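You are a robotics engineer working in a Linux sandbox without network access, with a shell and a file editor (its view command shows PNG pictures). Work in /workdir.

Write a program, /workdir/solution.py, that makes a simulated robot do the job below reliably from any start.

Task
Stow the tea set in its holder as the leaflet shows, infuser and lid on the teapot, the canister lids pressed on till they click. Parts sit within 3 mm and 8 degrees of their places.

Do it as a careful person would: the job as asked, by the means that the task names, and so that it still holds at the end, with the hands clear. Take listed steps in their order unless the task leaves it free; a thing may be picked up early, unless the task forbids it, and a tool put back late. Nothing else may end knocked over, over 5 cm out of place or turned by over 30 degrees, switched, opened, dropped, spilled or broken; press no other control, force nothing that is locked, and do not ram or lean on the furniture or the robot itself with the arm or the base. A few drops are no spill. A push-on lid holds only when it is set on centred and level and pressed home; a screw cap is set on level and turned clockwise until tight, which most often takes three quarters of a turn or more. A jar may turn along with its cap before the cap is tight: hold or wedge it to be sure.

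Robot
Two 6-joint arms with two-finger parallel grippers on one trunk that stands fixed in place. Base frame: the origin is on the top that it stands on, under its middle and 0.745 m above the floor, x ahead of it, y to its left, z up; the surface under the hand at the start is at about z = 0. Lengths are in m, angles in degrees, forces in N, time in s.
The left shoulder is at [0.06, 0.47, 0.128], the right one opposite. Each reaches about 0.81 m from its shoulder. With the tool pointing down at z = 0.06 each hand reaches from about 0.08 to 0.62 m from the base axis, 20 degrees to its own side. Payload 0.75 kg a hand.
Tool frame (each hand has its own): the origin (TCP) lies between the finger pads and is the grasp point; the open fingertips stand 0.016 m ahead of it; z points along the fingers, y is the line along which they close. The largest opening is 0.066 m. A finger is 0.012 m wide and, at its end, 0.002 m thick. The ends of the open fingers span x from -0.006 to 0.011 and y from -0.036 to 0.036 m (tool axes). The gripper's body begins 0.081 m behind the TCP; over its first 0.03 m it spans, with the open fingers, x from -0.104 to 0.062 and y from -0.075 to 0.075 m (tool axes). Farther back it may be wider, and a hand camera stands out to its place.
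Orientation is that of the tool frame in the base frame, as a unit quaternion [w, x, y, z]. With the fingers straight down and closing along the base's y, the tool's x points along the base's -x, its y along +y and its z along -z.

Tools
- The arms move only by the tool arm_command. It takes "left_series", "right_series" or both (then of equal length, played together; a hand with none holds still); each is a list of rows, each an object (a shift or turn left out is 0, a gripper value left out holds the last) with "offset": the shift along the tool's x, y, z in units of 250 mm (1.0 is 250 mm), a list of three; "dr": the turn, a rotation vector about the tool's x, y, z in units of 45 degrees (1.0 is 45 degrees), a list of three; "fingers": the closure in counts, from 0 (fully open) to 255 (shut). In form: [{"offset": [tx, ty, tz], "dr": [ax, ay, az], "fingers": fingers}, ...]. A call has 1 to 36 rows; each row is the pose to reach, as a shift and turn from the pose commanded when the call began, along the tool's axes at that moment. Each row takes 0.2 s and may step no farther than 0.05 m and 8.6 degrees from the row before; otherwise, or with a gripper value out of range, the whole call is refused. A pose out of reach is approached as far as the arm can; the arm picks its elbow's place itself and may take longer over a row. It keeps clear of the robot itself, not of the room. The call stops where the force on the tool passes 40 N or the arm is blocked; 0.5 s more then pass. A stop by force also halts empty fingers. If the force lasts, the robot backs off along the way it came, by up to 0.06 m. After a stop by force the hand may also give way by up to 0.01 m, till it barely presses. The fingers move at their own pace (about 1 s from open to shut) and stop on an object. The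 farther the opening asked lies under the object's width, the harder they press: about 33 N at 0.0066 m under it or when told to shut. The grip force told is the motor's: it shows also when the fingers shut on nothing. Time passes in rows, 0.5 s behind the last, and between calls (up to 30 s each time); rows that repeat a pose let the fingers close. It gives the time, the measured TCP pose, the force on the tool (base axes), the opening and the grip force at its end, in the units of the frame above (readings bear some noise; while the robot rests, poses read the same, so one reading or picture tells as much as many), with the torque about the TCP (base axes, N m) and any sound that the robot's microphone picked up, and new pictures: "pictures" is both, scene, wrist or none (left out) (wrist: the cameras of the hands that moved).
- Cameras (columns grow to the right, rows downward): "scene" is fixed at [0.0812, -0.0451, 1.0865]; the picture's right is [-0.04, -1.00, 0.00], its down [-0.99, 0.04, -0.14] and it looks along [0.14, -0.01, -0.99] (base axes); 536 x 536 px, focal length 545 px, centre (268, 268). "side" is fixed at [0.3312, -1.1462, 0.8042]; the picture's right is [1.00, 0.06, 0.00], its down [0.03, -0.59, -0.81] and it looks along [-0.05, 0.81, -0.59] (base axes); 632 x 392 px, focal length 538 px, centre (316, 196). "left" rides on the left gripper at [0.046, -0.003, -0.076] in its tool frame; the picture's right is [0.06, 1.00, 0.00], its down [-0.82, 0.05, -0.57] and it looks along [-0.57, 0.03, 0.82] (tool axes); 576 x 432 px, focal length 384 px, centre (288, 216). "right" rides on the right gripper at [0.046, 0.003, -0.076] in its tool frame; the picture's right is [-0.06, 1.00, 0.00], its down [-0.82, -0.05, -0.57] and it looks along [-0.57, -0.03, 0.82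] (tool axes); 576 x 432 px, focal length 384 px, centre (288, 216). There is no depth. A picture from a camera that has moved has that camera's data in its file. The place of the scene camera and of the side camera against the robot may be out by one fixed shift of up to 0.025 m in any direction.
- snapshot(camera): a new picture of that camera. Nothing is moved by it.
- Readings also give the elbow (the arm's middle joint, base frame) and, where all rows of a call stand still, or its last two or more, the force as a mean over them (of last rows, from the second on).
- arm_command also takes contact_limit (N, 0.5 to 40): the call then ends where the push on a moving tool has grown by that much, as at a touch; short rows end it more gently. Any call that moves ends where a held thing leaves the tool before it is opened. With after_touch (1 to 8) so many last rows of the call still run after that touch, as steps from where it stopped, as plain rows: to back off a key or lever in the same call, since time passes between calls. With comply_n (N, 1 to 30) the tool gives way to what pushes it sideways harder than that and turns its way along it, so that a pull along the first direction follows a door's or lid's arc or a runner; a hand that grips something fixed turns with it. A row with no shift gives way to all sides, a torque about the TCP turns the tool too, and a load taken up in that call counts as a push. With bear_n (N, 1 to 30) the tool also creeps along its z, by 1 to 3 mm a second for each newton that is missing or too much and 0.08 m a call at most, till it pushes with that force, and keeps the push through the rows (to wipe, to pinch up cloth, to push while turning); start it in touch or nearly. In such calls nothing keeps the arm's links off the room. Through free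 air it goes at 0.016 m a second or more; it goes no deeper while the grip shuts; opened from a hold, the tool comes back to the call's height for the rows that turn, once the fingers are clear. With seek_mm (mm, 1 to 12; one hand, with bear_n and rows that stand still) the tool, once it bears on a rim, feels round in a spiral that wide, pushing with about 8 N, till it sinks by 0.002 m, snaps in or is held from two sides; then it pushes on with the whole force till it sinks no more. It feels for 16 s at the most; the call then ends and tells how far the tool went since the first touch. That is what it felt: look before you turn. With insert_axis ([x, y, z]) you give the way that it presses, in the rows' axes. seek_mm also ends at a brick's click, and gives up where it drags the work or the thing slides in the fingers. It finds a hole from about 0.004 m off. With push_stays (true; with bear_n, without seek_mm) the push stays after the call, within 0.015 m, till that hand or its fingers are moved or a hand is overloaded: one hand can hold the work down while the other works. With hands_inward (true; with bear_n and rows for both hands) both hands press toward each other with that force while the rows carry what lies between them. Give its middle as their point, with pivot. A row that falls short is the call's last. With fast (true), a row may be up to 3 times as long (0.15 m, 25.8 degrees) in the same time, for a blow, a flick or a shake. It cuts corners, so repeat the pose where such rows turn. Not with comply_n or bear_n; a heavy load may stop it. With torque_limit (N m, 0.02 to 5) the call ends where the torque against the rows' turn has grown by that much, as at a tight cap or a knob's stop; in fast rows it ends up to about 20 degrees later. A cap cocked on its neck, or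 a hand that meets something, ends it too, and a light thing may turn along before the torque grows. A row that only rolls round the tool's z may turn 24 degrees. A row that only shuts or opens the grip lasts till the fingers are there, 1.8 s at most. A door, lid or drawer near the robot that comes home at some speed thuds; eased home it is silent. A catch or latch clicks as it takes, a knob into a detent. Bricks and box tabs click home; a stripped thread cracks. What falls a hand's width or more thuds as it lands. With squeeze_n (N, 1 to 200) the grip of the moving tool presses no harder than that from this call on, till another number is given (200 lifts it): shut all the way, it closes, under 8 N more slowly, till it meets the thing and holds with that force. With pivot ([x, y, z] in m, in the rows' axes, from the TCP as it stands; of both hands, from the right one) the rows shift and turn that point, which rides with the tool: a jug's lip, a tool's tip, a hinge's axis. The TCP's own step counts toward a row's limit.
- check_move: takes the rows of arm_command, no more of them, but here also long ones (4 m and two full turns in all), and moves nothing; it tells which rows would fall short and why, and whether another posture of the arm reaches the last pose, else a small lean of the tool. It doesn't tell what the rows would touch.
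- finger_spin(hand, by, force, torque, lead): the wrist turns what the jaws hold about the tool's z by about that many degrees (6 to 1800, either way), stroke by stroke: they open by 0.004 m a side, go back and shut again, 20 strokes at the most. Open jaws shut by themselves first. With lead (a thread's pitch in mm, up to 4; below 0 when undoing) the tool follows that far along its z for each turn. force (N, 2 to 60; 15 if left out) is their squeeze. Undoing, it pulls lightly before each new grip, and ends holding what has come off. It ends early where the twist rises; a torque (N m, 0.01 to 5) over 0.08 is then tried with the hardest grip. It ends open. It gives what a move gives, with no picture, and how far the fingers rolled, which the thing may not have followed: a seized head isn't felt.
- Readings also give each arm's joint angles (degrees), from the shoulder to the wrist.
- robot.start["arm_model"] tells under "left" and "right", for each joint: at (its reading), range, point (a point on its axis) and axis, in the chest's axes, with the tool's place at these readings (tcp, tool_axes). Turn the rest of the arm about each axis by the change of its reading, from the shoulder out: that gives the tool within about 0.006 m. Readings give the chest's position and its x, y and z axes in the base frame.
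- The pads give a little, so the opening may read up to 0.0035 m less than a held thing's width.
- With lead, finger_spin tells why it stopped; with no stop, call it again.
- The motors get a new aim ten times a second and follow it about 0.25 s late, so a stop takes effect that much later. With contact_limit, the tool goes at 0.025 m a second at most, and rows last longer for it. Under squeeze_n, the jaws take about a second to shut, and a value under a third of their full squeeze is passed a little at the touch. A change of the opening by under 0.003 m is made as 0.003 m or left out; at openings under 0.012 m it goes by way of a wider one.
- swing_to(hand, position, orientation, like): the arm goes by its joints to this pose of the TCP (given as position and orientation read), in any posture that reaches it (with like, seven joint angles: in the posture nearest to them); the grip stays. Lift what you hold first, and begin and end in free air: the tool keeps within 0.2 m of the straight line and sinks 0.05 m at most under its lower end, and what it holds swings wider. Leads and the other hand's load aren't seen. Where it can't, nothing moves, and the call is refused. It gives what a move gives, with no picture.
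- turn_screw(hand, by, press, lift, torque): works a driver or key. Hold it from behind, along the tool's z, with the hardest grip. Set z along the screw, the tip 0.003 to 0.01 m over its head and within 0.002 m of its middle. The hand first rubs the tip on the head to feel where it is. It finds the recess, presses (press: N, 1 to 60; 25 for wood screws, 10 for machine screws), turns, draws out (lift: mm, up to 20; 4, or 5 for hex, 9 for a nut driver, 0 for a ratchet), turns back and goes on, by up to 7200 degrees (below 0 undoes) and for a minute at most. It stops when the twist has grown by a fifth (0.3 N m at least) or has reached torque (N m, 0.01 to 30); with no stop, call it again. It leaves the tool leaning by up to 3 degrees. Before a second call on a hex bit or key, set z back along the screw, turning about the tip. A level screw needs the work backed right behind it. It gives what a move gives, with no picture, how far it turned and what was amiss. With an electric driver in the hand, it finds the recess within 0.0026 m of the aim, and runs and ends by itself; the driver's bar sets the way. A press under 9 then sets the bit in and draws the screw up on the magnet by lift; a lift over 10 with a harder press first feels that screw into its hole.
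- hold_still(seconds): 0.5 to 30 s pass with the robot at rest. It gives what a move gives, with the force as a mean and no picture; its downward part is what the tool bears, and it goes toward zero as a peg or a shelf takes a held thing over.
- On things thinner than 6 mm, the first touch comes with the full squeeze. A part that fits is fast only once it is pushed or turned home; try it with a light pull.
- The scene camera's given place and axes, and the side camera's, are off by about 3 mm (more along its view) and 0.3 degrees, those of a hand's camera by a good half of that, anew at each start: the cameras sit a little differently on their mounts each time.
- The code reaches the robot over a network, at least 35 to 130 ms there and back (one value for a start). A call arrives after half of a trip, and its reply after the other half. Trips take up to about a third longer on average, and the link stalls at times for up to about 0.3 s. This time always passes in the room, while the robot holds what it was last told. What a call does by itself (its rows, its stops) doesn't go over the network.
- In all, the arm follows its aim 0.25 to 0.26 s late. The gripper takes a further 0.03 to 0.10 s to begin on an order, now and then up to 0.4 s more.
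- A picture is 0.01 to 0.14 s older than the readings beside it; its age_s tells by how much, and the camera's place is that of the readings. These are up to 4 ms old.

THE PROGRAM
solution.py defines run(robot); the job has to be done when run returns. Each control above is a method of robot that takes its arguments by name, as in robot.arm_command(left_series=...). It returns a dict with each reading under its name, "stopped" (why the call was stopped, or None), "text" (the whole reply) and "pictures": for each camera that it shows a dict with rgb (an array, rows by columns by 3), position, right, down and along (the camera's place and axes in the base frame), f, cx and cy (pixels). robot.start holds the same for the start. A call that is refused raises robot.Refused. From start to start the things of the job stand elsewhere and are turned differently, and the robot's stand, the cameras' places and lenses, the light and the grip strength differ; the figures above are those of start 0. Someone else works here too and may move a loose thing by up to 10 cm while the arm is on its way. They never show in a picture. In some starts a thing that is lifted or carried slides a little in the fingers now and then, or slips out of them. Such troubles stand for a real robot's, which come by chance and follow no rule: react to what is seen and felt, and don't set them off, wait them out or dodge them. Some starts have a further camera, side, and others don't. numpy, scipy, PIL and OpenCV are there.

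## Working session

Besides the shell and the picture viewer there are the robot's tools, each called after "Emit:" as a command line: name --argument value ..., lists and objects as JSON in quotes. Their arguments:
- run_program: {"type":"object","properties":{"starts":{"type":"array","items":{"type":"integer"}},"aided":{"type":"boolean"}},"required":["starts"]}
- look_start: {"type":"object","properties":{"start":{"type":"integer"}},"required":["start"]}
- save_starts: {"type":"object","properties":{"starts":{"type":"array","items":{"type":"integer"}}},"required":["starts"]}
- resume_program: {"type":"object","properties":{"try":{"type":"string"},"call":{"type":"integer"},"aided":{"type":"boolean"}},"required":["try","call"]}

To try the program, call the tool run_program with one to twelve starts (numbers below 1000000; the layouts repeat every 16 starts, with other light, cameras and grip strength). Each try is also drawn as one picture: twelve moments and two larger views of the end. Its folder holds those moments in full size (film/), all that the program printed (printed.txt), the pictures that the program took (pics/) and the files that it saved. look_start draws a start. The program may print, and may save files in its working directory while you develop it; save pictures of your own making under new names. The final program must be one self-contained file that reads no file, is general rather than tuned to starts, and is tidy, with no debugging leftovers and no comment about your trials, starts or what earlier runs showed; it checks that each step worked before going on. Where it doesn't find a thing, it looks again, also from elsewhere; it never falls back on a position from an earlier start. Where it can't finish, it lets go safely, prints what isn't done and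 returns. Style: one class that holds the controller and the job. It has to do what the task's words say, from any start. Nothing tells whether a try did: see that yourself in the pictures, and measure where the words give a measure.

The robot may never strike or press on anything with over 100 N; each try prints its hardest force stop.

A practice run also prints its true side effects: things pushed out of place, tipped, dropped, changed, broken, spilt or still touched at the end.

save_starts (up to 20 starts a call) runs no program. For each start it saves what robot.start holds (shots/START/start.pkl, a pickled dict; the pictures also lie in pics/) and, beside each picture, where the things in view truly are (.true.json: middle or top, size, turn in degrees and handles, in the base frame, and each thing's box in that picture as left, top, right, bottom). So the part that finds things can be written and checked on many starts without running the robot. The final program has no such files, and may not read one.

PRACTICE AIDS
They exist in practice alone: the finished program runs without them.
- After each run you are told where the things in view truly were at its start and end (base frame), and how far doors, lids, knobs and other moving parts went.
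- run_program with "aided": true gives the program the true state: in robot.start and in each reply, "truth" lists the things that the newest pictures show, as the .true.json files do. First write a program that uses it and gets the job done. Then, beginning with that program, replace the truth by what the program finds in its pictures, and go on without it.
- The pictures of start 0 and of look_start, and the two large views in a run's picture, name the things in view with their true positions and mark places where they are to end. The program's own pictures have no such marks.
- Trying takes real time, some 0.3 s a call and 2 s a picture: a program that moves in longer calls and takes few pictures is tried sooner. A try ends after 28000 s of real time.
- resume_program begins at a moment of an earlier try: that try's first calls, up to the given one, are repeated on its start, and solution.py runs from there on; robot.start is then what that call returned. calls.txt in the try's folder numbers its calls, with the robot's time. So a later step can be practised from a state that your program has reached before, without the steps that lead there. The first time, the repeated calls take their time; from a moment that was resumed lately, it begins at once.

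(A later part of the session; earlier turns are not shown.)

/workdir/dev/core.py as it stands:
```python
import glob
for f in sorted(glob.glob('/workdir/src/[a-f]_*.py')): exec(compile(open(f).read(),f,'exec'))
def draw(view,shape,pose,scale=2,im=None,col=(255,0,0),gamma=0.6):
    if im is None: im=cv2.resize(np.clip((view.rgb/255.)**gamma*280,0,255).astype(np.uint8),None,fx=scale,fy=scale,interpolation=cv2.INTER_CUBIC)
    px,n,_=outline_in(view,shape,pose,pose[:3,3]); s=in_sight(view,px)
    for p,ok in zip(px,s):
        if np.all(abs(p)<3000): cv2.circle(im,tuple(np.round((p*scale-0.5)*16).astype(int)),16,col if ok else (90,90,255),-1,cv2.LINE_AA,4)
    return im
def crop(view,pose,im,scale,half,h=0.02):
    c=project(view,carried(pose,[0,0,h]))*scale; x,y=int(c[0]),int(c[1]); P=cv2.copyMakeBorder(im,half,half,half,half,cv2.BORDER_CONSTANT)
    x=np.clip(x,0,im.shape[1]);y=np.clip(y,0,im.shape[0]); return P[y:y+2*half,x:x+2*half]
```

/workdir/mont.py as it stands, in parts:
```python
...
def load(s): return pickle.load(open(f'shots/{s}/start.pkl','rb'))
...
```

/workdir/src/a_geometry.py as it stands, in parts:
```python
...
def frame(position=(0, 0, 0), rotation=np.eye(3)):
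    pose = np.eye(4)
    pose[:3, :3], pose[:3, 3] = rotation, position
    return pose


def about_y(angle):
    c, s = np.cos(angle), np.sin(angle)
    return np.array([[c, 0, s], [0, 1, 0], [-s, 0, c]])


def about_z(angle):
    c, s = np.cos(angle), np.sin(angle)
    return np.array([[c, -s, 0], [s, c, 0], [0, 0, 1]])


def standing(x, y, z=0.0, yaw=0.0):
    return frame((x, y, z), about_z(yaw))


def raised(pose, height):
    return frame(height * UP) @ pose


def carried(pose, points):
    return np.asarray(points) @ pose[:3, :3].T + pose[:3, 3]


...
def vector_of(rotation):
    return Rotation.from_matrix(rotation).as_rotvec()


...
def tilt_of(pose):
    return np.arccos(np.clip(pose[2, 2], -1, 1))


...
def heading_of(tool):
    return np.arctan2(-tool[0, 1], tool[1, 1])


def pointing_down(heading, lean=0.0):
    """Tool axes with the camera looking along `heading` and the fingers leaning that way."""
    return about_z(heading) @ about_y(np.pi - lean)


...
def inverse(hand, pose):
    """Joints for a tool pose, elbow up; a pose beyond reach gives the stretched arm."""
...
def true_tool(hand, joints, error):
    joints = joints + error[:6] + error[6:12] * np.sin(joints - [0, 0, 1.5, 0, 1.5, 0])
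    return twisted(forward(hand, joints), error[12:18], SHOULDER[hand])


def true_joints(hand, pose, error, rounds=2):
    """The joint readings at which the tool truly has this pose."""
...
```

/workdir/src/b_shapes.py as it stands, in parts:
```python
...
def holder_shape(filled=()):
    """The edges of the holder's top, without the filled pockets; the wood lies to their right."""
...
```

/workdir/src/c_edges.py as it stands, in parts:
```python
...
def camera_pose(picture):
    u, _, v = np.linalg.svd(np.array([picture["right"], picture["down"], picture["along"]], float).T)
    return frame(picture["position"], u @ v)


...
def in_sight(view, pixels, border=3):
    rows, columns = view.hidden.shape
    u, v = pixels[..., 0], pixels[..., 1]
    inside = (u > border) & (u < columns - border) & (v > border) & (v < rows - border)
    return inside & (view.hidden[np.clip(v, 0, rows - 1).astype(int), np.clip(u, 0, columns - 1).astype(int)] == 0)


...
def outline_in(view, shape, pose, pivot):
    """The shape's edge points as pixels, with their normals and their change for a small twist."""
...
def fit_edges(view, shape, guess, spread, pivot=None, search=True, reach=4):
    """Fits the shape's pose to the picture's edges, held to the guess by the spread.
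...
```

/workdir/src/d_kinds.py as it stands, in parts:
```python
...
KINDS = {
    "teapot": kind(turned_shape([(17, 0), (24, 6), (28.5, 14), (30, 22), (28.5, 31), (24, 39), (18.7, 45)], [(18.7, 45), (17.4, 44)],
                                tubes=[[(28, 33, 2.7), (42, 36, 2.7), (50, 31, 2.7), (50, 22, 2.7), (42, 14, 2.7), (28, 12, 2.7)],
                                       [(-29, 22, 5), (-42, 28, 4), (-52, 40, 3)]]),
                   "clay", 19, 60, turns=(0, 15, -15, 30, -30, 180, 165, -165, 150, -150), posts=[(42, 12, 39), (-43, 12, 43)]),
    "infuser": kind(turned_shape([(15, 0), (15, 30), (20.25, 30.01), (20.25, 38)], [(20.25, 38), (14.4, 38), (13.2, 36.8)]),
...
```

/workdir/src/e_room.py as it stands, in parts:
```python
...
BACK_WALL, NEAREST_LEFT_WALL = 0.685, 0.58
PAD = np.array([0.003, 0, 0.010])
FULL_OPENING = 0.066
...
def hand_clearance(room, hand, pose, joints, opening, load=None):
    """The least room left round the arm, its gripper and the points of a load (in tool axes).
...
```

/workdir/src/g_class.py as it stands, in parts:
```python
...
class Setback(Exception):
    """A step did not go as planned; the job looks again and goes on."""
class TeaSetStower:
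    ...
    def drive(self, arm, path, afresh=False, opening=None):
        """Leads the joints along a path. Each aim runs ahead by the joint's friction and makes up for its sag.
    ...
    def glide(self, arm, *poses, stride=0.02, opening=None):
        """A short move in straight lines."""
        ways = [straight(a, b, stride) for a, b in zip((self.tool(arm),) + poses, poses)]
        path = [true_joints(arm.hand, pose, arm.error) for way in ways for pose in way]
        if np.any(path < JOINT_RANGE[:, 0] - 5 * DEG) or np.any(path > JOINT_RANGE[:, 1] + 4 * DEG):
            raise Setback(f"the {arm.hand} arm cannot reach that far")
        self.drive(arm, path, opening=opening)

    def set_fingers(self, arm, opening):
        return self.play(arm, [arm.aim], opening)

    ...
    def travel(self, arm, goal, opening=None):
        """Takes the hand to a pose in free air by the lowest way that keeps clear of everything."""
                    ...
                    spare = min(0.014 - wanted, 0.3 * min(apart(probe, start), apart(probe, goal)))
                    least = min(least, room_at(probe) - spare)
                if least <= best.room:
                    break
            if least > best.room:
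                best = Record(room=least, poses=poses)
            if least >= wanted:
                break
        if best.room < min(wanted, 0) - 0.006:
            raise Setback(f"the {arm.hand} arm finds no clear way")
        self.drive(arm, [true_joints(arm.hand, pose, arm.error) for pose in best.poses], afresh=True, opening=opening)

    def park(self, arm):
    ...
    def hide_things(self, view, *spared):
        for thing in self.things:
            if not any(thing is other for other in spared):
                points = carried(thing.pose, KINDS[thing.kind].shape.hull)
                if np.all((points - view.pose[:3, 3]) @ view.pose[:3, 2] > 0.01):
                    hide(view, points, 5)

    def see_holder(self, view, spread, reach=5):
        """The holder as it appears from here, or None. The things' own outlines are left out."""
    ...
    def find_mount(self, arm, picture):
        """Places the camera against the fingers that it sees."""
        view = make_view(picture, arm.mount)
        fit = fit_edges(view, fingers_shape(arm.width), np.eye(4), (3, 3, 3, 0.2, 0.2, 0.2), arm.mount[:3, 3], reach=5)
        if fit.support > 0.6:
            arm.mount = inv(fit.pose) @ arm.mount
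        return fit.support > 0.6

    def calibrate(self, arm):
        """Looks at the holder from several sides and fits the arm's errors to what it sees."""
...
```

```bash
cd /workdir/src; cat >> d_kinds.py <<'E'


def place(kind, depth, pocket=None, yaw=0, on=None, height=None):
    """A place in a pocket of the holder or `on` another part; the part sinks in by `depth` (mm)."""
    x, y = POCKETS[pocket][:2] if pocket in POCKETS else pocket or (0, 0)
    return Record(kind=kind, depth=depth * MM, on=on,
                  pose=standing(x, y, HOLDER_TOP - depth * MM if on is None else height * MM, yaw * DEG))


# In the leaflet's order.
PLACES = {
    "teapot": place("teapot", 20, "teapot", yaw=-90),
    "infuser": place("infuser", 30, on="teapot", height=15),
    "teapot lid": place("teapot lid", 5, on="infuser", height=33),
    "pitcher": place("pitcher", 22, "pitcher", yaw=-90),
    **{name: place(name, 22, name) for name in ("black canister", "gold canister")},
    **{f"{colour} lid": place(f"{colour} lid", 9, on=f"{colour} canister", height=51) for colour in ("black", "gold")},
    **{f"aroma cup {n}": place("aroma cup", 22, f"aroma cup {n}") for n in range(4)},
    **{f"tasting cup {n}": place("tasting cup", 20, f"tasting cup {n}") for n in range(4)},
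    "tongs": place("tongs", 7, (-0.096, 0), yaw=-90),
}
E
cat > h_handling.py <<'E'

    # --------------------------------------------------------------------------------- planning

    def effort(self, arm, room, poses, opening):
        """How awkward the worst of the poses is for the arm; infinite where it cannot take one."""
        postures = [true_joints(arm.hand, pose, arm.error) for pose in poses]
        if not all(map(in_range, postures)):
            return np.inf
        gap = min(hand_clearance(room, arm.hand, pose, joints, opening) for pose, joints in zip(poses, postures))
        _, _, elbow, forearm, pitch, roll = postures[0] / DEG
        return (np.inf if gap < 1.5 * MM else (max(0.014 - gap, 0) / 0.004) ** 2 + (roll / 100) ** 2 + (forearm / 50) ** 2
                + (max(55 - elbow, 0) / 18) ** 2 + (max(40 - pitch, 0) / 12) ** 2)

    def plan(self, thing, goal, depth, hands=HANDS, start=None, support=()):
        """The easiest grip with which one hand takes the thing from where it is (or `start`) to the goal."""
        kind, room = KINDS[thing.kind], self.room(thing, *support)
        start = thing.pose if start is None else start
        best = Record(effort=np.inf)
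        for lean, hand in itertools.product(LEANS, hands):
            arm, effort = self.arms[hand], (lean / 14) ** 2
            if effort >= best.effort:
                continue
            grips = [grip_on(kind, turn * DEG, lean * DEG) for turn in kind.turns or range(0, 360, 15)]
            taking = np.array([self.effort(arm, room, [start @ grip, look_at(kind, start @ grip)], wide(kind)) for grip in grips])
            if effort + taking.min() >= best.effort:
                continue
            leaving = np.array([self.effort(arm, room, [goal @ grip, raised(goal @ grip, depth + HOVER), look_at(kind, goal @ grip)],
                                            loose(kind)) for grip in grips])
            first, last = (np.argmin(taking + leaving),) * 2 if kind.turns else (taking.argmin(), leaving.argmin())
            effort += taking[first] + leaving[last]
            if effort < best.effort:
                best = Record(effort=effort, arm=arm, grip=grips[first], spin=grips[last] @ inv(grips[first]))
        return best

    # --------------------------------------------------------------------------------- handling

    def see_thing(self, view, thing, guess, spread, pivot=None):
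        """The thing's pose as it appears from here, or None."""
        kind = KINDS[thing.kind]
        spread = spread if kind.turns else (*spread[:5], 0)
        fit = fit_edges(view, kind.shape, guess, spread, pivot, reach=5)
        self.trace("thing", view, kind.shape, fit, guess)
        return fit if fit.support > 0.45 and fit.seen >= 25 else None

    def pick(self, arm, thing, grip):
        """Looks at the thing from close by, grips it and lifts it."""
        kind = KINDS[thing.kind]
        self.travel(arm, look_at(kind, thing.pose @ grip), FULL_OPENING)
        fit = self.see_thing(self.look(arm), thing, thing.pose, (7, 7, 2.5, 0.4, 0.4, 5))
        if not fit:
            raise Setback(f"the {thing.kind} is not where it was")
        thing.pose = fit.pose
        above = frame((0, 0, kind.tip - kind.shape.height - 0.012))
        self.glide(arm, thing.pose @ grip @ above, opening=wide(kind))
        fit = self.see_thing(self.look(arm), thing, thing.pose, (2, 2, 1, 0.4, 0.4, 1))
        if not fit:
            raise Setback(f"the {thing.kind} is no longer under the hand")
        thing.pose = fit.pose
        self.steer(arm, thing.pose @ grip @ above, PAD, 1.5 * MM)
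        self.glide(arm, thing.pose @ grip, stride=0.012)
        self.steer(arm, thing.pose @ grip, PAD, 1.5 * MM)
        self.set_fingers(arm, 0)
        self.trace("gripped", arm, thing, grip)
        if abs(arm.width - kind.width) > 0.006:
            self.set_fingers(arm, wide(kind))
            self.glide(arm, look_at(kind, self.tool(arm)))
            raise Setback(f"the fingers missed the {thing.kind}")
        arm.held, arm.grip, thing.place = thing, inv(self.tool(arm)) @ thing.pose, None
        arm.grip[1, 3] -= carried(arm.grip, (0, 0, kind.tip))[1]
        self.glide(arm, raised(self.tool(arm), 0.025))

    def steer(self, arm, goal, point, tolerance):
        """Brings a point of the tool to where the goal has it.

        The big joints stick and slip by more than a pocket allows, so the wrist makes the last small change.
        """
        def miss(joints):
            pose = true_tool(arm.hand, joints, arm.error)
            return np.r_[carried(pose, point) - carried(goal, point), vector_of(pose[:3, :3] @ goal[:3, :3].T)]

        weights = 1 / np.array([0.05 * MM, 0.05 * MM, 2 * MM, 3 * DEG, 3 * DEG, 0.3 * DEG])
        for _ in range(4):
            now = miss(arm.joints)
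            self.trace("steer", now)
            if norm(now[:2]) < tolerance and abs(now[2]) < 1.5 * MM and norm(now[3:5]) < 1.5 * DEG and abs(now[5]) < DEG:
                return True
            turns = np.c_[np.zeros((3, 3)), np.eye(3)]
            slope = np.transpose([miss(arm.joints + 1e-5 * turn) - now for turn in turns]) / 1e-5
            change = np.linalg.lstsq(slope * weights[:, None], -now * weights, rcond=None)[0]
            if abs(now[5]) < 0.6 * DEG and abs(change[2]) < 0.6 * DEG:
                change = np.r_[np.linalg.lstsq(slope[:, :2] * weights[:, None], -now * weights, rcond=None)[0], 0]
            then = miss(arm.joints + change @ turns)
            if abs(then[2]) < 1.5 * MM and norm(then[3:5]) < 1.3 * DEG:
                self.drive(arm, [arm.joints + change @ turns])
            else:
                self.glide(arm, goal)
        return False

    def see_held(self, arm, view):
        """Measures how the thing sits in the fingers."""
        thing = arm.held
        fit = self.see_thing(view, thing, view.tool @ arm.grip, (2, 2, 2, 3, 3, 2), carried(view.tool, PAD))
        if not fit:
            raise Setback(f"the {thing.kind} does not sit in the fingers as it did")
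        thing.pose, arm.grip = fit.pose, inv(view.tool) @ fit.pose

    def seat_of(self, name):
        spot = PLACES[name]
        return (self.thing_at(spot.on).pose if spot.on else self.holder) @ spot.pose

    def thing_at(self, name):
        return next((thing for thing in self.things if thing.place == name), None)

    def insert(self, arm, name, spin):
        """Lines the held thing up over its place and lowers it in. Gives the seat as this arm sees it."""
        depth, seat = PLACES[name].depth, self.seat_of(name) @ spin
        self.travel(arm, raised(seat, depth + HOVER) @ inv(arm.grip))
        for attempt in range(4):
            for height, tolerance in ((0.004, 1.0 * MM), (0.003, 0.35 * MM)):
                view = self.look(arm)
                self.see_held(arm, view)
                fit = self.see_holder(view, (2.5, 2.5, 1.5, 0.25, 0.25, 0.4))
                self.trace("holder", view, fit, name)
                if not fit:
                    raise Setback("the holder is not where it was")
                here = fit.pose @ inv(self.holder) @ seat
                goal = raised(here, depth + height) @ inv(arm.grip)
                if height > 0.0035:
                    self.glide(arm, goal, stride=0.01)
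                else:
                    self.steer(arm, goal, arm.grip[:3, 3], tolerance)
            for level in (max(depth - 0.007, -0.001), -0.0015):
                self.lower(arm, here, level)
                gap = (inv(here) @ self.tool(arm) @ arm.grip)[2, 3]
                self.trace("lowered", arm, here, level)
                if gap > level + 0.004:
                    break
            else:
                return here
            self.glide(arm, raised(self.tool(arm), depth + HOVER - gap))
        raise Setback(f"the {arm.held.kind} does not go into its place")

    def lower(self, arm, seat, level):
        """Lowers the held thing straight down till its foot is at that level above the seat."""
        tool = self.tool(arm)
        self.glide(arm, raised(tool, level - (inv(seat) @ tool @ arm.grip)[2, 3]), stride=0.005)

    def release(self, arm):
        thing, kind = arm.held, KINDS[arm.held.kind]
        thing.pose, arm.held = self.tool(arm) @ arm.grip, None
        self.set_fingers(arm, loose(kind))
        tool = self.tool(arm)
        self.glide(arm, tool @ frame((0, 0, kind.tip - kind.shape.height - 0.008)), stride=0.012)
        self.glide(arm, look_at(kind, tool), opening=FULL_OPENING)

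    def trace(self, *what):
        pass
E
python - <<'E'
s=open('/workdir/src/e_room.py').read()
s+='''

LEANS = (0, 10, -10, 18, -18, 25, -25, 32, -32)
HOVER = 0.018


def grip_on(kind, turn, lean):
    """The tool's pose in the thing's axes."""
    rotation = pointing_down(turn, lean)
    return frame(UP * (kind.tip + 0.006 * np.cos(lean) + 0.005 * abs(np.sin(lean))) - rotation @ PAD, rotation)


def look_at(kind, tool):
    """The pose behind a grip from which the camera has the whole thing in view."""
    length = np.ptp(kind.shape.hull[:, 0])
    return tool @ frame((max(0.4 * length - 0.015, 0), 0, kind.tip - kind.shape.height - 0.03 - 0.4 * length))


def wide(kind):
    return min(kind.width + 0.016, FULL_OPENING)


def loose(kind):
    return min(kind.width + 0.009, FULL_OPENING)
'''
open('/workdir/src/e_room.py','w').write(s)
E
cd /workdir; cat > dev/build.py <<'E'
import sys,glob
parts=[open(f).read() for f in sorted(glob.glob('/workdir/src/[a-y]_*.py'))]
extra=[open(f'/workdir/dev/{n}.py').read() for n in sys.argv[1:]]
open('/workdir/solution.py','w').write(''.join(parts)+('\n'.join(extra) if extra else open('/workdir/src/z_run.py').read()))
E
sed -i 's/\[a-f\]_/[a-y]_/; s/^for f in sorted.*/exec(compile("".join(open(f).read() for f in sorted(glob.glob("\/workdir\/src\/[a-y]_*.py"))),"solution","exec"))/' dev/core.py
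cat > dev/devcls.py <<'E'

import pickle, time, traceback, os
from PIL import Image
np.set_printoptions(linewidth=200, suppress=True, precision=2)
def say(*a):
    with open('dbg.txt', 'a') as f: print(*a, file=f)
def d6(T, point=(0,0,0)): return np.r_[(carried(T, point) - point) * 1e3, vector_of(T[:3, :3]) / DEG].round(2)
class Spy:
    def __init__(s, robot): s.r = robot; s.start = robot.start; s.Refused = robot.Refused; s.log = [('start', {}, robot.start)]; s.truth = robot.start.get('truth'); s.t = 0; s.n = 0
    def __getattr__(s, name):
        def call(**kw):
            r = getattr(s.r, name)(**kw); s.n += 1; s.t = r.get('time', s.t)
            s.log.append((name, kw, {k: v for k, v in r.items() if k != 'pictures'}))
            if r.get('truth') is not None: s.truth = r['truth']
            s.last = r
            extra = [l for l in r['text'].split('\n') if not l.startswith(('time', 'left_', 'right_', 'chest', 'left joints allow', 'right joints allow', 'stops so far')) and l.strip()]
            if name != 'snapshot' and extra: say('   #', s.n, name, ' | '.join(extra)[:400])
            return r
        return call
def draw(view,shape,pose,im=None,col=(255,0,0)):
    if im is None:
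        im=np.clip((view.rgb/255.)**0.7*290,0,255).astype(np.uint8).copy(); im[(view.hidden>0)&(np.indices(view.hidden.shape).sum(0)%7==0)]=(120,0,120)
    px,n,_=outline_in(view,shape,pose,pose[:3,3]); s=in_sight(view,px)
    for p,ok in zip(px,s):
        if ok: cv2.circle(im,tuple(np.round((p-0.5)*16).astype(int)),14,col,-1,cv2.LINE_AA,4)
    return im
NAMES = {'clay teapot': 'teapot', 'tea infuser': 'infuser', 'tea pitcher': 'pitcher', 'black tea canister': 'black canister', 'gold tea canister': 'gold canister', 'pair of tea tongs': 'tongs'}
class Dev(TeaSetStower):
    def __init__(s, robot):
        s.views = {}; super().__init__(Spy(robot)); os.makedirs('dv', exist_ok=True)
    def look(s, arm):
        v = super().look(arm); v.n = s.robot.n; v.hand = arm.hand; v.width = arm.width; v.raw = s.robot.last['pictures'][arm.hand]['rgb']; v.im = None
        s.views[v.n] = dict(pose=v.pose, tool=v.tool, width=v.width, rgb=v.raw, hand=arm.hand, held=arm.held and arm.held.kind, grip=arm.grip, holder=s.holder, truth=s.robot.truth, things=[(t.kind,t.pose,t.place) for t in s.things])
        return v
    def keep(s, v): Image.fromarray(v.im).save(f'dv/{v.n:04d}.jpg', quality=88)
    def trace(s, what, *a):
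        pre = f'{s.robot.n:4d} {s.robot.t:6.1f}'
        if what == 'thing':
            v, shape, fit, guess = a; v.im = draw(v, shape, fit.pose, v.im); s.keep(v)
            say(pre, 'thing sup %.2f n %d' % (fit.support, fit.seen), d6(inv(guess) @ fit.pose), 'tilt %.1f' % (tilt_of(fit.pose) / DEG))
        elif what == 'holder':
            v, fit, name = a
            if fit:
                m = Record(**{**vars(v), 'hidden': v.hidden.copy()}); s.hide_things(m)
                v.im = draw(m, holder_shape([t.place for t in s.things if t.place]), fit.pose, v.im, (0, 255, 0)); s.keep(v)
                say(pre, 'holder sup %.2f n %d' % (fit.support, fit.seen), d6(inv(s.holder) @ fit.pose, carried(inv(s.holder), s.seat_of(name)[:3, 3])), 'doubt', fit.doubt[:3] * 1e3)
            else: say(pre, 'holder None')
        elif what == 'steer': say(pre, 'steer', np.r_[a[0][:3] * 1e3, a[0][3:] / DEG])
        elif what == 'gripped':
            arm, thing, grip = a; say(pre, 'gripped', thing.kind, 'w %.1f' % (arm.width * 1e3), d6(inv(thing.pose @ grip) @ s.tool(arm)))
        elif what == 'lowered':
            arm, here, level = a; say(pre, 'lowered to %.1f' % (level * 1e3), d6(inv(here) @ s.tool(arm) @ arm.grip), 'F', s.robot.last[arm.hand + '_force'], 'w %.1f' % (arm.width * 1e3))
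        else: say(pre, what, *a)
    def from_truth(s):
        s.things = []
        for t in s.robot.truth:
            if 'holder' in t['name']: s.holder = standing(*t['centre'][:2], 0, (t['yaw'] + 90) * DEG); continue
            k = NAMES.get(t['name'], t['name']); pose = standing(*t['centre'][:2], 0, t['yaw'] * DEG if KINDS[k].turns else 0)
            s.things.append(Record(kind=k, pose=pose, place=None))
        s.leaflet, s.leaflet_half = standing(0.51, s.holder[1, 3]), 0.25
        s.left_wall = max(NEAREST_LEFT_WALL, max(t.pose[1, 3] for t in s.things) + 0.135)
    def save(s):
        pickle.dump(s.robot.log, open('log.pkl', 'wb')); pickle.dump(s.views, open('views.pkl', 'wb'))
E
cat > dev/x_show.py <<'E'

def run(robot):
    s = Dev(robot)
    try:
        for arm in s.arms.values(): say('mount', s.find_mount(arm, robot.start['pictures'][arm.hand]))
        for arm in s.arms.values(): s.park(arm)
        s.robot.snapshot(camera='scene'); s.from_truth()
        s.things += [Record(kind='gold lid', pose=standing(0.372, -0.305), place=None), Record(kind='black lid', pose=standing(0.437, -0.325), place=None)][:0]
        for arm in s.arms.values():
            s.calibrate(arm); say(arm.hand, len(arm.sights), arm.error[:12] / DEG, arm.error[12:15] * 1e3, arm.error[15:] / DEG, 'fr', arm.friction / DEG, arm.droop, arm.bias / DEG)
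        for name in ('teapot', 'infuser', 'teapot lid', 'pitcher', 'gold canister', 'aroma cup 0', 'tasting cup 0', 'tongs'):
            kind = PLACES[name].kind; say('=====', name)
            thing = max([t for t in s.things if t.kind == kind and not t.place], key=lambda t: t.pose[1, 3])
            t0 = time.process_time()
            support = [s.thing_at(PLACES[name].on)] if PLACES[name].on else []
            plan = s.plan(thing, s.seat_of(name), PLACES[name].depth, support=support)
            say('plan', plan.effort, time.process_time() - t0)
            if not np.isfinite(plan.effort): continue
            arm = plan.arm; say(arm.hand, 'lean', np.arccos(-plan.grip[2, 2]) / DEG)
            try:
                s.pick(arm, thing, plan.grip)
                # show it to the other hand
                other = s.arms['left' if arm.hand == 'right' else 'right']; sg = 1 if arm.hand == 'left' else -1
                P = standing(0.27, sg * 0.02, 0.2, 0); P = P @ frame(rotation=about_z(-sg * 125 * DEG - heading_of(P @ inv(arm.grip))))
                s.travel(arm, P @ inv(arm.grip)); s.see_held(arm, s.look(arm)); arm.parked = True
                for dz, lean in ((0.0, 55), (-0.07, 85)):
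                    R = pointing_down(sg * 65 * DEG, lean * DEG); C = frame(rotation=R) @ other.mount
                    c = P[:3, 3] + [0, 0, 0.02] - 0.19 * (R @ about_y(-20 * DEG))[:, 2]
                    G = frame(c - C[:3, 3], R); say('show', true_joints(other.hand, G, other.error) / DEG)
                    s.travel(other, G); v = s.look(other); s.views[v.n]['shown'] = (kind, s.tool(arm) @ arm.grip, s.tool(arm))
                s.park(other)
                here = s.insert(arm, name, plan.spin)
                s.release(arm); thing.place = name
                v = s.look(arm); fit = s.see_thing(v, thing, thing.pose, (2, 2, 3, 3, 3, 3)); h = s.see_holder(v, (2.5, 2.5, 1.5, 0.25, 0.25, 0.4)); s.trace('holder', v, h, name)
                thing.pose = s.holder @ inv(h.pose) @ fit.pose
                say('seated', d6(inv(s.seat_of(name)) @ thing.pose), [t for t in s.robot.truth if norm(t['centre'][:2] - thing.pose[:2, 3]) < 0.02])
            except Setback as e:
                say('SETBACK', e)
                if arm.held: raise
    except Exception: say(traceback.format_exc()); print(traceback.format_exc())
    finally: s.save()
E
python dev/build.py devcls x_show; python -c "import solution"
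```

```text
(no output)
```

```bash
cd /workdir; python - <<'E'
s=open('dev/x_show.py').read()
s=s.replace("standing(0.27, sg * 0.02, 0.2, 0)","standing(0.27, sg * 0.02, 0.27, 0)")
s=s.replace("for dz, lean in ((0.0, 55), (-0.07, 85)):","for el, lean in ((0.0, 45), (14, 48)):")
s=s.replace("c = P[:3, 3] + [0, 0, 0.02] - 0.19 * (R @ about_y(-20 * DEG))[:, 2]","c = P[:3, 3] + [0, 0, 0.02] - 0.19 * pointing_down(sg * 65 * DEG, (90 + el) * DEG)[:, 2]")
open('dev/x_show.py','w').write(s)
E
python dev/build.py devcls x_show; python - <<'E'
import sys; sys.path.insert(0,'/workdir'); sys.path.insert(0,'/workdir/dev')
from solution import *
import pickle
st=pickle.load(open('/workdir/shots/13/start.pkl','rb'))
M=inv(frame(st['right_position'],Rotation.from_quat([*st['right_orientation'][1:],st['right_orientation'][0]]).as_matrix()))@camera_pose(st['pictures']['right'])
for el,lean in ((0,45),(14,48)):
    R=pointing_down(65*DEG,lean*DEG); C=frame(rotation=R)@M; c=np.array([.27,.02,.29])-0.19*pointing_down(65*DEG,(90+el)*DEG)[:,2]
    G=frame(c-C[:3,3],R); print(G[:3,3],inverse('right',G)/DEG)
E
```

```text
[ 0.23 -0.08  0.27] [ 67.78 -13.47 107.86  -3.02  40.69   4.26]
[ 0.23 -0.07  0.23] [ 67.79 -12.09 116.02  -4.39  28.18   5.74]
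```

Emit:
run_program --starts '[13]' --aided true

```text
start 13: the program ran to its end; ended at 76 s after 39 calls; force stops 0; side effects: none; picture: runs/006_start13/film.png
truly, at the start (base frame, m): tea set holder middle [0.357, 0.012, 0.015], turned -95.0 degrees; tasting cup middle [0.324, 0.378, 0.018], turned 160.0 degrees; aroma cup middle [0.084, 0.083, 0.025], turned 45.0 degrees; tasting cup middle [0.064, 0.306, 0.018], turned -174.0 degrees; aroma cup middle [0.099, -0.154, 0.025], turned -17.0 degrees; tasting cup middle [0.332, -0.229, 0.018], turned -71.0 degrees; aroma cup middle [0.469, -0.211, 0.025], turned -177.0 degrees; tasting cup middle [0.16, -0.071, 0.018], turned 16.0 degrees; aroma cup middle [0.186, -0.362, 0.025], turned 108.0 degrees; clay teapot middle [0.433, 0.27, 0.023], turned -108.0 degrees; tea infuser middle [0.339, 0.287, 0.019], turned -93.0 degrees; teapot lid middle [0.223, 0.394, 0.013], turned 24.0 degrees; tea pitcher middle [0.162, 0.032, 0.03], turned -163.0 degrees; black tea canister middle [0.128, -0.275, 0.03], turned -103.0 degrees; gold tea canister middle [0.532, -0.273, 0.03], turned 169.0 degrees; pair of tea tongs middle [0.154, 0.201, 0.008], turned 113.0 degrees
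truly, at the end (base frame, m): tea set holder middle [0.357, 0.012, 0.015], turned -95.0 degrees; tasting cup middle [0.324, 0.378, 0.018], turned 160.0 degrees; aroma cup middle [0.084, 0.083, 0.025], turned 45.0 degrees; tasting cup middle [0.064, 0.306, 0.018], turned -174.0 degrees; aroma cup middle [0.099, -0.154, 0.025], turned -17.0 degrees; tasting cup middle [0.332, -0.229, 0.018], turned -71.0 degrees; aroma cup middle [0.469, -0.211, 0.025], turned -177.0 degrees; tasting cup middle [0.16, -0.071, 0.018], turned 16.0 degrees; aroma cup middle [0.186, -0.362, 0.025], turned 108.0 degrees; clay teapot middle [0.504, 0.315, 0.023], turned -106.0 degrees; tea infuser middle [0.339, 0.287, 0.019], turned -93.0 degrees; teapot lid middle [0.223, 0.394, 0.013], turned 24.0 degrees; tea pitcher middle [0.162, 0.032, 0.03], turned -163.0 degrees; black tea canister middle [0.128, -0.275, 0.03], turned -103.0 degrees; gold tea canister middle [0.532, -0.273, 0.03], turned 169.0 degrees; pair of tea tongs middle [0.154, 0.201, 0.008], turned 113.0 degrees
Traceback (most recent call last):
  File "solution.py", line 1090, in run
    plan = s.plan(thing, s.seat_of(name), PLACES[name].depth, support=support)
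                         ~~~~~~~~~^^^^^^
  File "solution.py", line 962, in seat_of
    return (self.thing_at(spot.on).pose if spot.on else self.holder) @ spot.pose
            ^^^^^^^^^^^^^^^^^^^^^^^^^^^
AttributeError: 'NoneType' object has no attribute 'pose'
```

```bash
cd /workdir; cat runs/006_start13/dbg.txt | head -30; cat runs/006_start13/calls.txt | cut -c1-100 | tail -8; ls runs/006_start13/dv; wc -l solution.py; python - <<'E'
import pickle
L=pickle.load(open('/workdir/runs/006_start13/log.pkl','rb'))
for i,(n,k,r) in enumerate(L):
    t=[t['centre'] for t in r.get('truth') or [] if 'clay' in t['name']]
    if t: print(i,n,t,end='; ')
E
```

```text
mount True
mount True
left 7 [ 0.28 -0.19  0.33 -2.38  0.96 -4.09  0.16  0.   -0.04  0.23 -0.11  0.02] [ 9.49  5.03 -0.13] [-0.12  0.01  0.06  0.16 -0.    0.04] fr [0.29 0.64 0.5  0.21 0.1  0.43] [1.   0.9  1.24 1.   0.61 1.  ] [-0.02 -0.02  0.05  0.08 -0.09 -0.09]
right 7 [-0.74  0.44  0.14  1.13 -0.7  -0.47 -0.   -0.02 -0.16  0.09 -0.12  0.03] [-5.74  2.47  0.18] [ 0.08 -0.5  -0.16  0.09 -0.01 -0.07] fr [0.22 0.63 0.57 0.18 0.13 0.39] [1.   0.93 1.15 1.   0.75 1.  ] [ 0.03  0.02  0.03  0.06  0.03 -0.04]
===== teapot
plan 2.310000894923634 0.09976032600000018
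left lean 9.999999999999975
  37   73.3 thing sup 0.49 n 160 [-1.96  3.17 -1.36  0.   -0.04 -0.71] tilt 0.0
  39   75.9 thing sup 0.02 n 121 [ 0.61 -0.52 -0.05  0.01  0.02 -0.1 ] tilt 0.0
SETBACK the teapot is no longer under the hand
===== infuser
Traceback (most recent call last):
  File "solution.py", line 1090, in run
    plan = s.plan(thing, s.seat_of(name), PLACES[name].depth, support=support)
                         ~~~~~~~~~^^^^^^
  File "solution.py", line 962, in seat_of
    return (self.thing_at(spot.on).pose if spot.on else self.holder) @ spot.pose
            ^^^^^^^^^^^^^^^^^^^^^^^^^^^
AttributeError: 'NoneType' object has no attribute 'pose'

32 60.8 s snapshot
33 65.6 s arm_command
34 65.9 s snapshot
35 70.2 s arm_command
36 73.3 s arm_command
37 73.5 s snapshot
38 75.9 s arm_command
39 76.0 s snapshot
0037.jpg
0039.jpg
1115 solution.py
0 start [[0.433, 0.27, 0.023]]; 1 swing_to [[0.433, 0.27, 0.023]]; 2 arm_command [[0.433, 0.27, 0.023]]; 3 swing_to [[0.433, 0.27, 0.023]]; 4 arm_command [[0.433, 0.27, 0.023]]; 5 snapshot [[0.433, 0.27, 0.023]]; 6 arm_command [[0.433, 0.27, 0.023]]; 7 snapshot [[0.433, 0.27, 0.023]]; 8 arm_command [[0.433, 0.27, 0.023]]; 9 snapshot [[0.433, 0.27, 0.023]]; 10 arm_command [[0.433, 0.27, 0.023]]; 11 snapshot [[0.433, 0.27, 0.023]]; 12 arm_command [[0.433, 0.27, 0.023]]; 13 snapshot [[0.433, 0.27, 0.023]]; 14 arm_command [[0.433, 0.27, 0.023]]; 15 snapshot [[0.433, 0.27, 0.023]]; 16 arm_command [[0.433, 0.27, 0.023]]; 17 snapshot [[0.433, 0.27, 0.023]]; 18 arm_command [[0.433, 0.27, 0.023]]; 19 snapshot [[0.433, 0.27, 0.023]]; 20 arm_command [[0.433, 0.27, 0.023]]; 21 arm_command [[0.433, 0.27, 0.023]]; 22 snapshot [[0.433, 0.27, 0.023]]; 23 arm_command [[0.433, 0.27, 0.023]]; 24 snapshot [[0.433, 0.27, 0.023]]; 25 arm_command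 [[0.433, 0.27, 0.023]]; 26 snapshot [[0.433, 0.27, 0.023]]; 27 arm_command [[0.433, 0.27, 0.023]]; 28 snapshot [[0.433, 0.27, 0.023]]; 29 arm_command [[0.433, 0.27, 0.023]]; 30 snapshot [[0.433, 0.27, 0.023]]; 31 arm_command [[0.433, 0.27, 0.023]]; 32 snapshot [[0.433, 0.27, 0.023]]; 33 arm_command [[0.433, 0.27, 0.023]]; 34 snapshot [[0.433, 0.27, 0.023]]; 35 arm_command [[0.433, 0.27, 0.023]]; 36 arm_command [[0.433, 0.27, 0.023]]; 37 snapshot [[0.433, 0.27, 0.023]]; 38 arm_command [[0.504, 0.315, 0.023]]; 39 snapshot [[0.504, 0.315, 0.023]]; 
```

```bash
cd /workdir; python - <<'E'
s=open('dev/x_show.py').read()
s=s.replace("for name in ('teapot', 'infuser', 'teapot lid', 'pitcher', 'gold canister', 'aroma cup 0', 'tasting cup 0', 'tongs'):",
"todo = ['teapot', 'infuser', 'teapot lid', 'pitcher', 'gold canister', 'aroma cup 0', 'tasting cup 0', 'tongs']; tries = 0\n        while todo:\n            name = todo.pop(0)\n            if PLACES[name].on and not s.thing_at(PLACES[name].on): continue")
s=s.replace("                if arm.held: raise","""                if arm.held: raise
                tries += 1
                if tries < 4: todo.insert(0, name)
                t = min([t for t in s.robot.truth if NAMES.get(t['name'], t['name']) == kind], key=lambda t: norm(t['centre'][:2] - thing.pose[:2, 3]))
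                thing.pose = standing(*t['centre'][:2], 0, t['yaw'] * DEG if KINDS[kind].turns else 0)""")
open('dev/x_show.py','w').write(s)
E
python dev/build.py devcls x_show
```

```text
(no output)
```

Emit:
run_program --starts '[13]' --aided true

```text
start 13: the program ran to its end; ended at 82 s after 42 calls; force stops 0; side effects: ts pot is still touched; picture: runs/007_start13/film.png
truly, at the start (base frame, m): tea set holder middle [0.357, 0.012, 0.015], turned -95.0 degrees; tasting cup middle [0.324, 0.378, 0.018], turned 160.0 degrees; aroma cup middle [0.084, 0.083, 0.025], turned 45.0 degrees; tasting cup middle [0.064, 0.306, 0.018], turned -174.0 degrees; aroma cup middle [0.099, -0.154, 0.025], turned -17.0 degrees; tasting cup middle [0.332, -0.229, 0.018], turned -71.0 degrees; aroma cup middle [0.469, -0.211, 0.025], turned -177.0 degrees; tasting cup middle [0.16, -0.071, 0.018], turned 16.0 degrees; aroma cup middle [0.186, -0.362, 0.025], turned 108.0 degrees; clay teapot middle [0.433, 0.27, 0.023], turned -108.0 degrees; tea infuser middle [0.339, 0.287, 0.019], turned -93.0 degrees; teapot lid middle [0.223, 0.394, 0.013], turned 24.0 degrees; tea pitcher middle [0.162, 0.032, 0.03], turned -163.0 degrees; black tea canister middle [0.128, -0.275, 0.03], turned -103.0 degrees; gold tea canister middle [0.532, -0.273, 0.03], turned 169.0 degrees; pair of tea tongs middle [0.154, 0.201, 0.008], turned 113.0 degrees
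truly, at the end (base frame, m): tea set holder middle [0.357, 0.012, 0.015], turned -95.0 degrees; tasting cup middle [0.324, 0.378, 0.018], turned 160.0 degrees; aroma cup middle [0.084, 0.083, 0.025], turned 45.0 degrees; tasting cup middle [0.064, 0.306, 0.018], turned -174.0 degrees; aroma cup middle [0.099, -0.154, 0.025], turned -17.0 degrees; tasting cup middle [0.332, -0.229, 0.018], turned -71.0 degrees; aroma cup middle [0.469, -0.211, 0.025], turned -177.0 degrees; tasting cup middle [0.16, -0.071, 0.018], turned 16.0 degrees; aroma cup middle [0.186, -0.362, 0.025], turned 108.0 degrees; clay teapot middle [0.433, 0.271, 0.045], turned -107.0 degrees; tea infuser middle [0.339, 0.287, 0.019], turned -93.0 degrees; teapot lid middle [0.223, 0.394, 0.013], turned 24.0 degrees; tea pitcher middle [0.162, 0.032, 0.03], turned -163.0 degrees; black tea canister middle [0.128, -0.275, 0.03], turned -103.0 degrees; gold tea canister middle [0.532, -0.273, 0.03], turned 169.0 degrees; pair of tea tongs middle [0.154, 0.201, 0.008], turned 113.0 degrees
Traceback (most recent call last):
  File "solution.py", line 1102, in run
    s.travel(arm, P @ inv(arm.grip)); s.see_held(arm, s.look(arm)); arm.parked = True
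    ~~~~~~~~^^^^^^^^^^^^^^^^^^^^^^^^
  File "solution.py", line 771, in travel
    self.drive(arm, [true_joints(arm.hand, pose, arm.error) for pose in best.poses], afresh=True, opening=opening)
                                                                        ^^^^^^^^^^
AttributeError: 'types.SimpleNamespace' object has no attribute 'poses'
```

```bash
cd /workdir; cat runs/007_start13/dbg.txt | cut -c1-330
```

```text
mount True
mount True
left 7 [ 0.2  -0.07  0.53 -2.38  0.84 -4.01  0.05 -0.06 -0.1   0.17 -0.12  0.01] [9.58 4.65 1.02] [-0.2  -0.03  0.04  0.11  0.   -0.02] fr [0.27 0.61 0.41 0.22 0.09 0.4 ] [1.   0.95 1.11 1.   0.49 1.  ] [-0.03 -0.02  0.02 -0.02 -0.06 -0.04]
right 7 [-0.75  0.46  0.11  1.12 -0.62 -0.47  0.02  0.12 -0.02  0.05 -0.05 -0.02] [-5.69  2.54 -0.9 ] [ 0.25 -0.56 -0.16  0.16 -0.01 -0.07] fr [0.26 0.65 0.61 0.24 0.13 0.44] [1.   0.87 1.21 1.   1.08 1.  ] [ 0.09  0.05  0.04  0.01 -0.03  0.04]
===== teapot
plan 2.311052400790358 0.1009559590000002
left lean 9.999999999999975
  37   73.3 thing sup 0.48 n 160 [-1.53  2.8  -1.12  0.01 -0.03 -0.6 ] tilt 0.0
  39   75.9 thing sup 0.53 n 121 [-0.15  0.15 -0.15  0.01 -0.01  0.32] tilt 0.0
  39   75.9 steer [-1.38 -0.38  0.77  0.21 -0.06 -0.47]
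  40   78.4 steer [ 0.73 -0.07 -1.15 -0.33  0.06 -0.05]
  41   79.9 gripped teapot w 59.2 [-0.6  -0.37  1.19  0.08  0.22  0.18]
Traceback (most recent call last):
  File "solution.py", line 1102, in run
    s.travel(arm, P @ inv(arm.grip)); s.see_held(arm, s.look(arm)); arm.parked = True
    ~~~~~~~~^^^^^^^^^^^^^^^^^^^^^^^^
  File "solution.py", line 771, in travel
    self.drive(arm, [true_joints(arm.hand, pose, arm.error) for pose in best.poses], afresh=True, opening=opening)
                                                                        ^^^^^^^^^^
AttributeError: 'types.SimpleNamespace' object has no attribute 'poses'
```

```bash
cd /workdir; sed -i 's/standing(0.27, sg \* 0.02, 0.27, 0)/standing(0.26, sg * 0.13, 0.23, 0)/' dev/x_show.py
python - <<'E'
s=open('/workdir/src/g_class.py').read()
s=s.replace("        if best.room < min(wanted, 0) - 0.006:","        if best.room < max(min(wanted, 0) - 0.006, -0.03):")
open('/workdir/src/g_class.py','w').write(s)
E
python dev/build.py devcls x_show
```

```text
(no output)
```

Emit:
run_program --starts '[13]' --aided true

```text
start 13: the program ran to its end; ended at 110 s after 54 calls; force stops 0; side effects: ts pot is still touched; picture: runs/008_start13/film.png
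truly, at the start (base frame, m): tea set holder middle [0.357, 0.012, 0.015], turned -95.0 degrees; tasting cup middle [0.324, 0.378, 0.018], turned 160.0 degrees; aroma cup middle [0.084, 0.083, 0.025], turned 45.0 degrees; tasting cup middle [0.064, 0.306, 0.018], turned -174.0 degrees; aroma cup middle [0.099, -0.154, 0.025], turned -17.0 degrees; tasting cup middle [0.332, -0.229, 0.018], turned -71.0 degrees; aroma cup middle [0.469, -0.211, 0.025], turned -177.0 degrees; tasting cup middle [0.16, -0.071, 0.018], turned 16.0 degrees; aroma cup middle [0.186, -0.362, 0.025], turned 108.0 degrees; clay teapot middle [0.433, 0.27, 0.023], turned -108.0 degrees; tea infuser middle [0.339, 0.287, 0.019], turned -93.0 degrees; teapot lid middle [0.223, 0.394, 0.013], turned 24.0 degrees; tea pitcher middle [0.162, 0.032, 0.03], turned -163.0 degrees; black tea canister middle [0.128, -0.275, 0.03], turned -103.0 degrees; gold tea canister middle [0.532, -0.273, 0.03], turned 169.0 degrees; pair of tea tongs middle [0.154, 0.201, 0.008], turned 113.0 degrees
truly, at the end (base frame, m): tea set holder middle [0.357, 0.012, 0.015], turned -95.0 degrees; tasting cup middle [0.324, 0.378, 0.018], turned 160.0 degrees; aroma cup middle [0.084, 0.083, 0.025], turned 45.0 degrees; tasting cup middle [0.064, 0.306, 0.018], turned -174.0 degrees; aroma cup middle [0.099, -0.154, 0.025], turned -17.0 degrees; tasting cup middle [0.332, -0.229, 0.018], turned -71.0 degrees; aroma cup middle [0.469, -0.211, 0.025], turned -177.0 degrees; tasting cup middle [0.16, -0.071, 0.018], turned 16.0 degrees; aroma cup middle [0.186, -0.362, 0.025], turned 108.0 degrees; clay teapot middle [0.438, 0.053, 0.073], turned -94.0 degrees; tea infuser middle [0.339, 0.287, 0.019], turned -93.0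 degrees; teapot lid middle [0.223, 0.394, 0.013], turned 24.0 degrees; tea pitcher middle [0.162, 0.032, 0.03], turned -163.0 degrees; black tea canister middle [0.128, -0.275, 0.03], turned -103.0 degrees; gold tea canister middle [0.532, -0.273, 0.03], turned 169.0 degrees; pair of tea tongs middle [0.154, 0.201, 0.008], turned 113.0 degrees
Traceback (most recent call last):
  File "solution.py", line 1109, in run
    here = s.insert(arm, name, plan.spin)
  File "solution.py", line 974, in insert
    self.see_held(arm, view)
    ~~~~~~~~~~~~~^^^^^^^^^^^
  File "solution.py", line 957, in see_held
    raise Setback(f"the {thing.kind} does not sit in the fingers as it did")
<run_path>.Setback: the teapot does not sit in the fingers as it did
```

```bash
cd /workdir; tail -n +5 runs/008_start13/dbg.txt | cut -c1-330
```

```text
===== teapot
plan 2.3101326891452563 0.09477190299999982
left lean 9.999999999999975
  37   73.0 thing sup 0.47 n 160 [-2.16  3.84 -1.27 -0.01 -0.02 -0.02] tilt 0.0
  39   75.6 thing sup 0.49 n 122 [-0.07 -0.11 -0.24 -0.03  0.03 -0.08] tilt 0.0
  39   75.6 steer [-2.16  0.14  1.14  0.12 -0.08 -0.21]
  40   76.9 steer [-0.53  1.08 -0.92  0.29 -0.27 -0.31]
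  41   79.2 steer [ 1.27 -1.61  0.73 -0.54  0.01  0.2 ]
  42   80.3 steer [-0.37  1.8  -0.69  0.45  0.2  -0.39]
  43   81.3 steer [-0.82 -1.12 -0.69 -0.15  0.25 -0.09]
  44   82.9 gripped teapot w 59.2 [ 1.19 -0.52  1.13 -0.06  0.29 -0.06]
  47   91.0 thing sup 0.47 n 137 [-0.07 -0.11  0.09 -0.06 -0.01  0.01] tilt 0.2
show [ 74.83   6.48  92.51 -11.28  37.09  15.28]
show [ 74.9    8.57  99.33 -16.47  25.54  20.8 ]
  54  109.6 thing sup 0.45 n 137 [-0.36 -0.16  0.25 -0.26  0.45 -0.26] tilt 0.5
SETBACK the teapot does not sit in the fingers as it did
Traceback (most recent call last):
  File "solution.py", line 1109, in run
    here = s.insert(arm, name, plan.spin)
  File "solution.py", line 974, in insert
    self.see_held(arm, view)
    ~~~~~~~~~~~~~^^^^^^^^^^^
  File "solution.py", line 957, in see_held
    raise Setback(f"the {thing.kind} does not sit in the fingers as it did")
<run_path>.Setback: the teapot does not sit in the fingers as it did
```

```bash
cd /workdir; sed -i 's/fit.support > 0.45 and fit.seen >= 25/fit.support > 0.22 and fit.seen >= 25/' src/h_handling.py; python dev/build.py devcls x_show
```

```text
(no output)
```

Emit:
run_program --starts '[13]' --aided true

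```text
start 13: the program ran to its end; ended at 216 s after 124 calls; force stops 0; side effects: ts basket is still touched; picture: runs/009_start13/film.png
truly, at the start (base frame, m): tea set holder middle [0.357, 0.012, 0.015], turned -95.0 degrees; tasting cup middle [0.324, 0.378, 0.018], turned 160.0 degrees; aroma cup middle [0.084, 0.083, 0.025], turned 45.0 degrees; tasting cup middle [0.064, 0.306, 0.018], turned -174.0 degrees; aroma cup middle [0.099, -0.154, 0.025], turned -17.0 degrees; tasting cup middle [0.332, -0.229, 0.018], turned -71.0 degrees; aroma cup middle [0.469, -0.211, 0.025], turned -177.0 degrees; tasting cup middle [0.16, -0.071, 0.018], turned 16.0 degrees; aroma cup middle [0.186, -0.362, 0.025], turned 108.0 degrees; clay teapot middle [0.433, 0.27, 0.023], turned -108.0 degrees; tea infuser middle [0.339, 0.287, 0.019], turned -93.0 degrees; teapot lid middle [0.223, 0.394, 0.013], turned 24.0 degrees; tea pitcher middle [0.162, 0.032, 0.03], turned -163.0 degrees; black tea canister middle [0.128, -0.275, 0.03], turned -103.0 degrees; gold tea canister middle [0.532, -0.273, 0.03], turned 169.0 degrees; pair of tea tongs middle [0.154, 0.201, 0.008], turned 113.0 degrees
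truly, at the end (base frame, m): tea set holder middle [0.357, 0.012, 0.015], turned -95.0 degrees; tasting cup middle [0.324, 0.378, 0.018], turned 160.0 degrees; aroma cup middle [0.084, 0.083, 0.025], turned 45.0 degrees; tasting cup middle [0.064, 0.306, 0.018], turned -174.0 degrees; aroma cup middle [0.099, -0.154, 0.025], turned -17.0 degrees; tasting cup middle [0.332, -0.229, 0.018], turned -71.0 degrees; aroma cup middle [0.469, -0.211, 0.025], turned -177.0 degrees; tasting cup middle [0.16, -0.071, 0.018], turned 16.0 degrees; aroma cup middle [0.186, -0.362, 0.025], turned 108.0 degrees; clay teapot middle [0.437, 0.05, 0.035], turned -95.0 degrees; tea infuser middle [0.437, 0.052, 0.094], turned -110.0 degrees; teapot lid middle [0.223, 0.394, 0.013], turned 24.0 degrees; tea pitcher middle [0.162, 0.032, 0.03], turned -163.0 degrees; black tea canister middle [0.128, -0.275, 0.03], turned -103.0 degrees; gold tea canister middle [0.532, -0.273, 0.03], turned 169.0 degrees; pair of tea tongs middle [0.154, 0.201, 0.008], turned 113.0 degrees
Traceback (most recent call last):
  File "solution.py", line 1109, in run
    here = s.insert(arm, name, plan.spin)
  File "solution.py", line 994, in insert
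    raise Setback(f"the {arm.held.kind} does not go into its place")
<run_path>.Setback: the infuser does not go into its place
```

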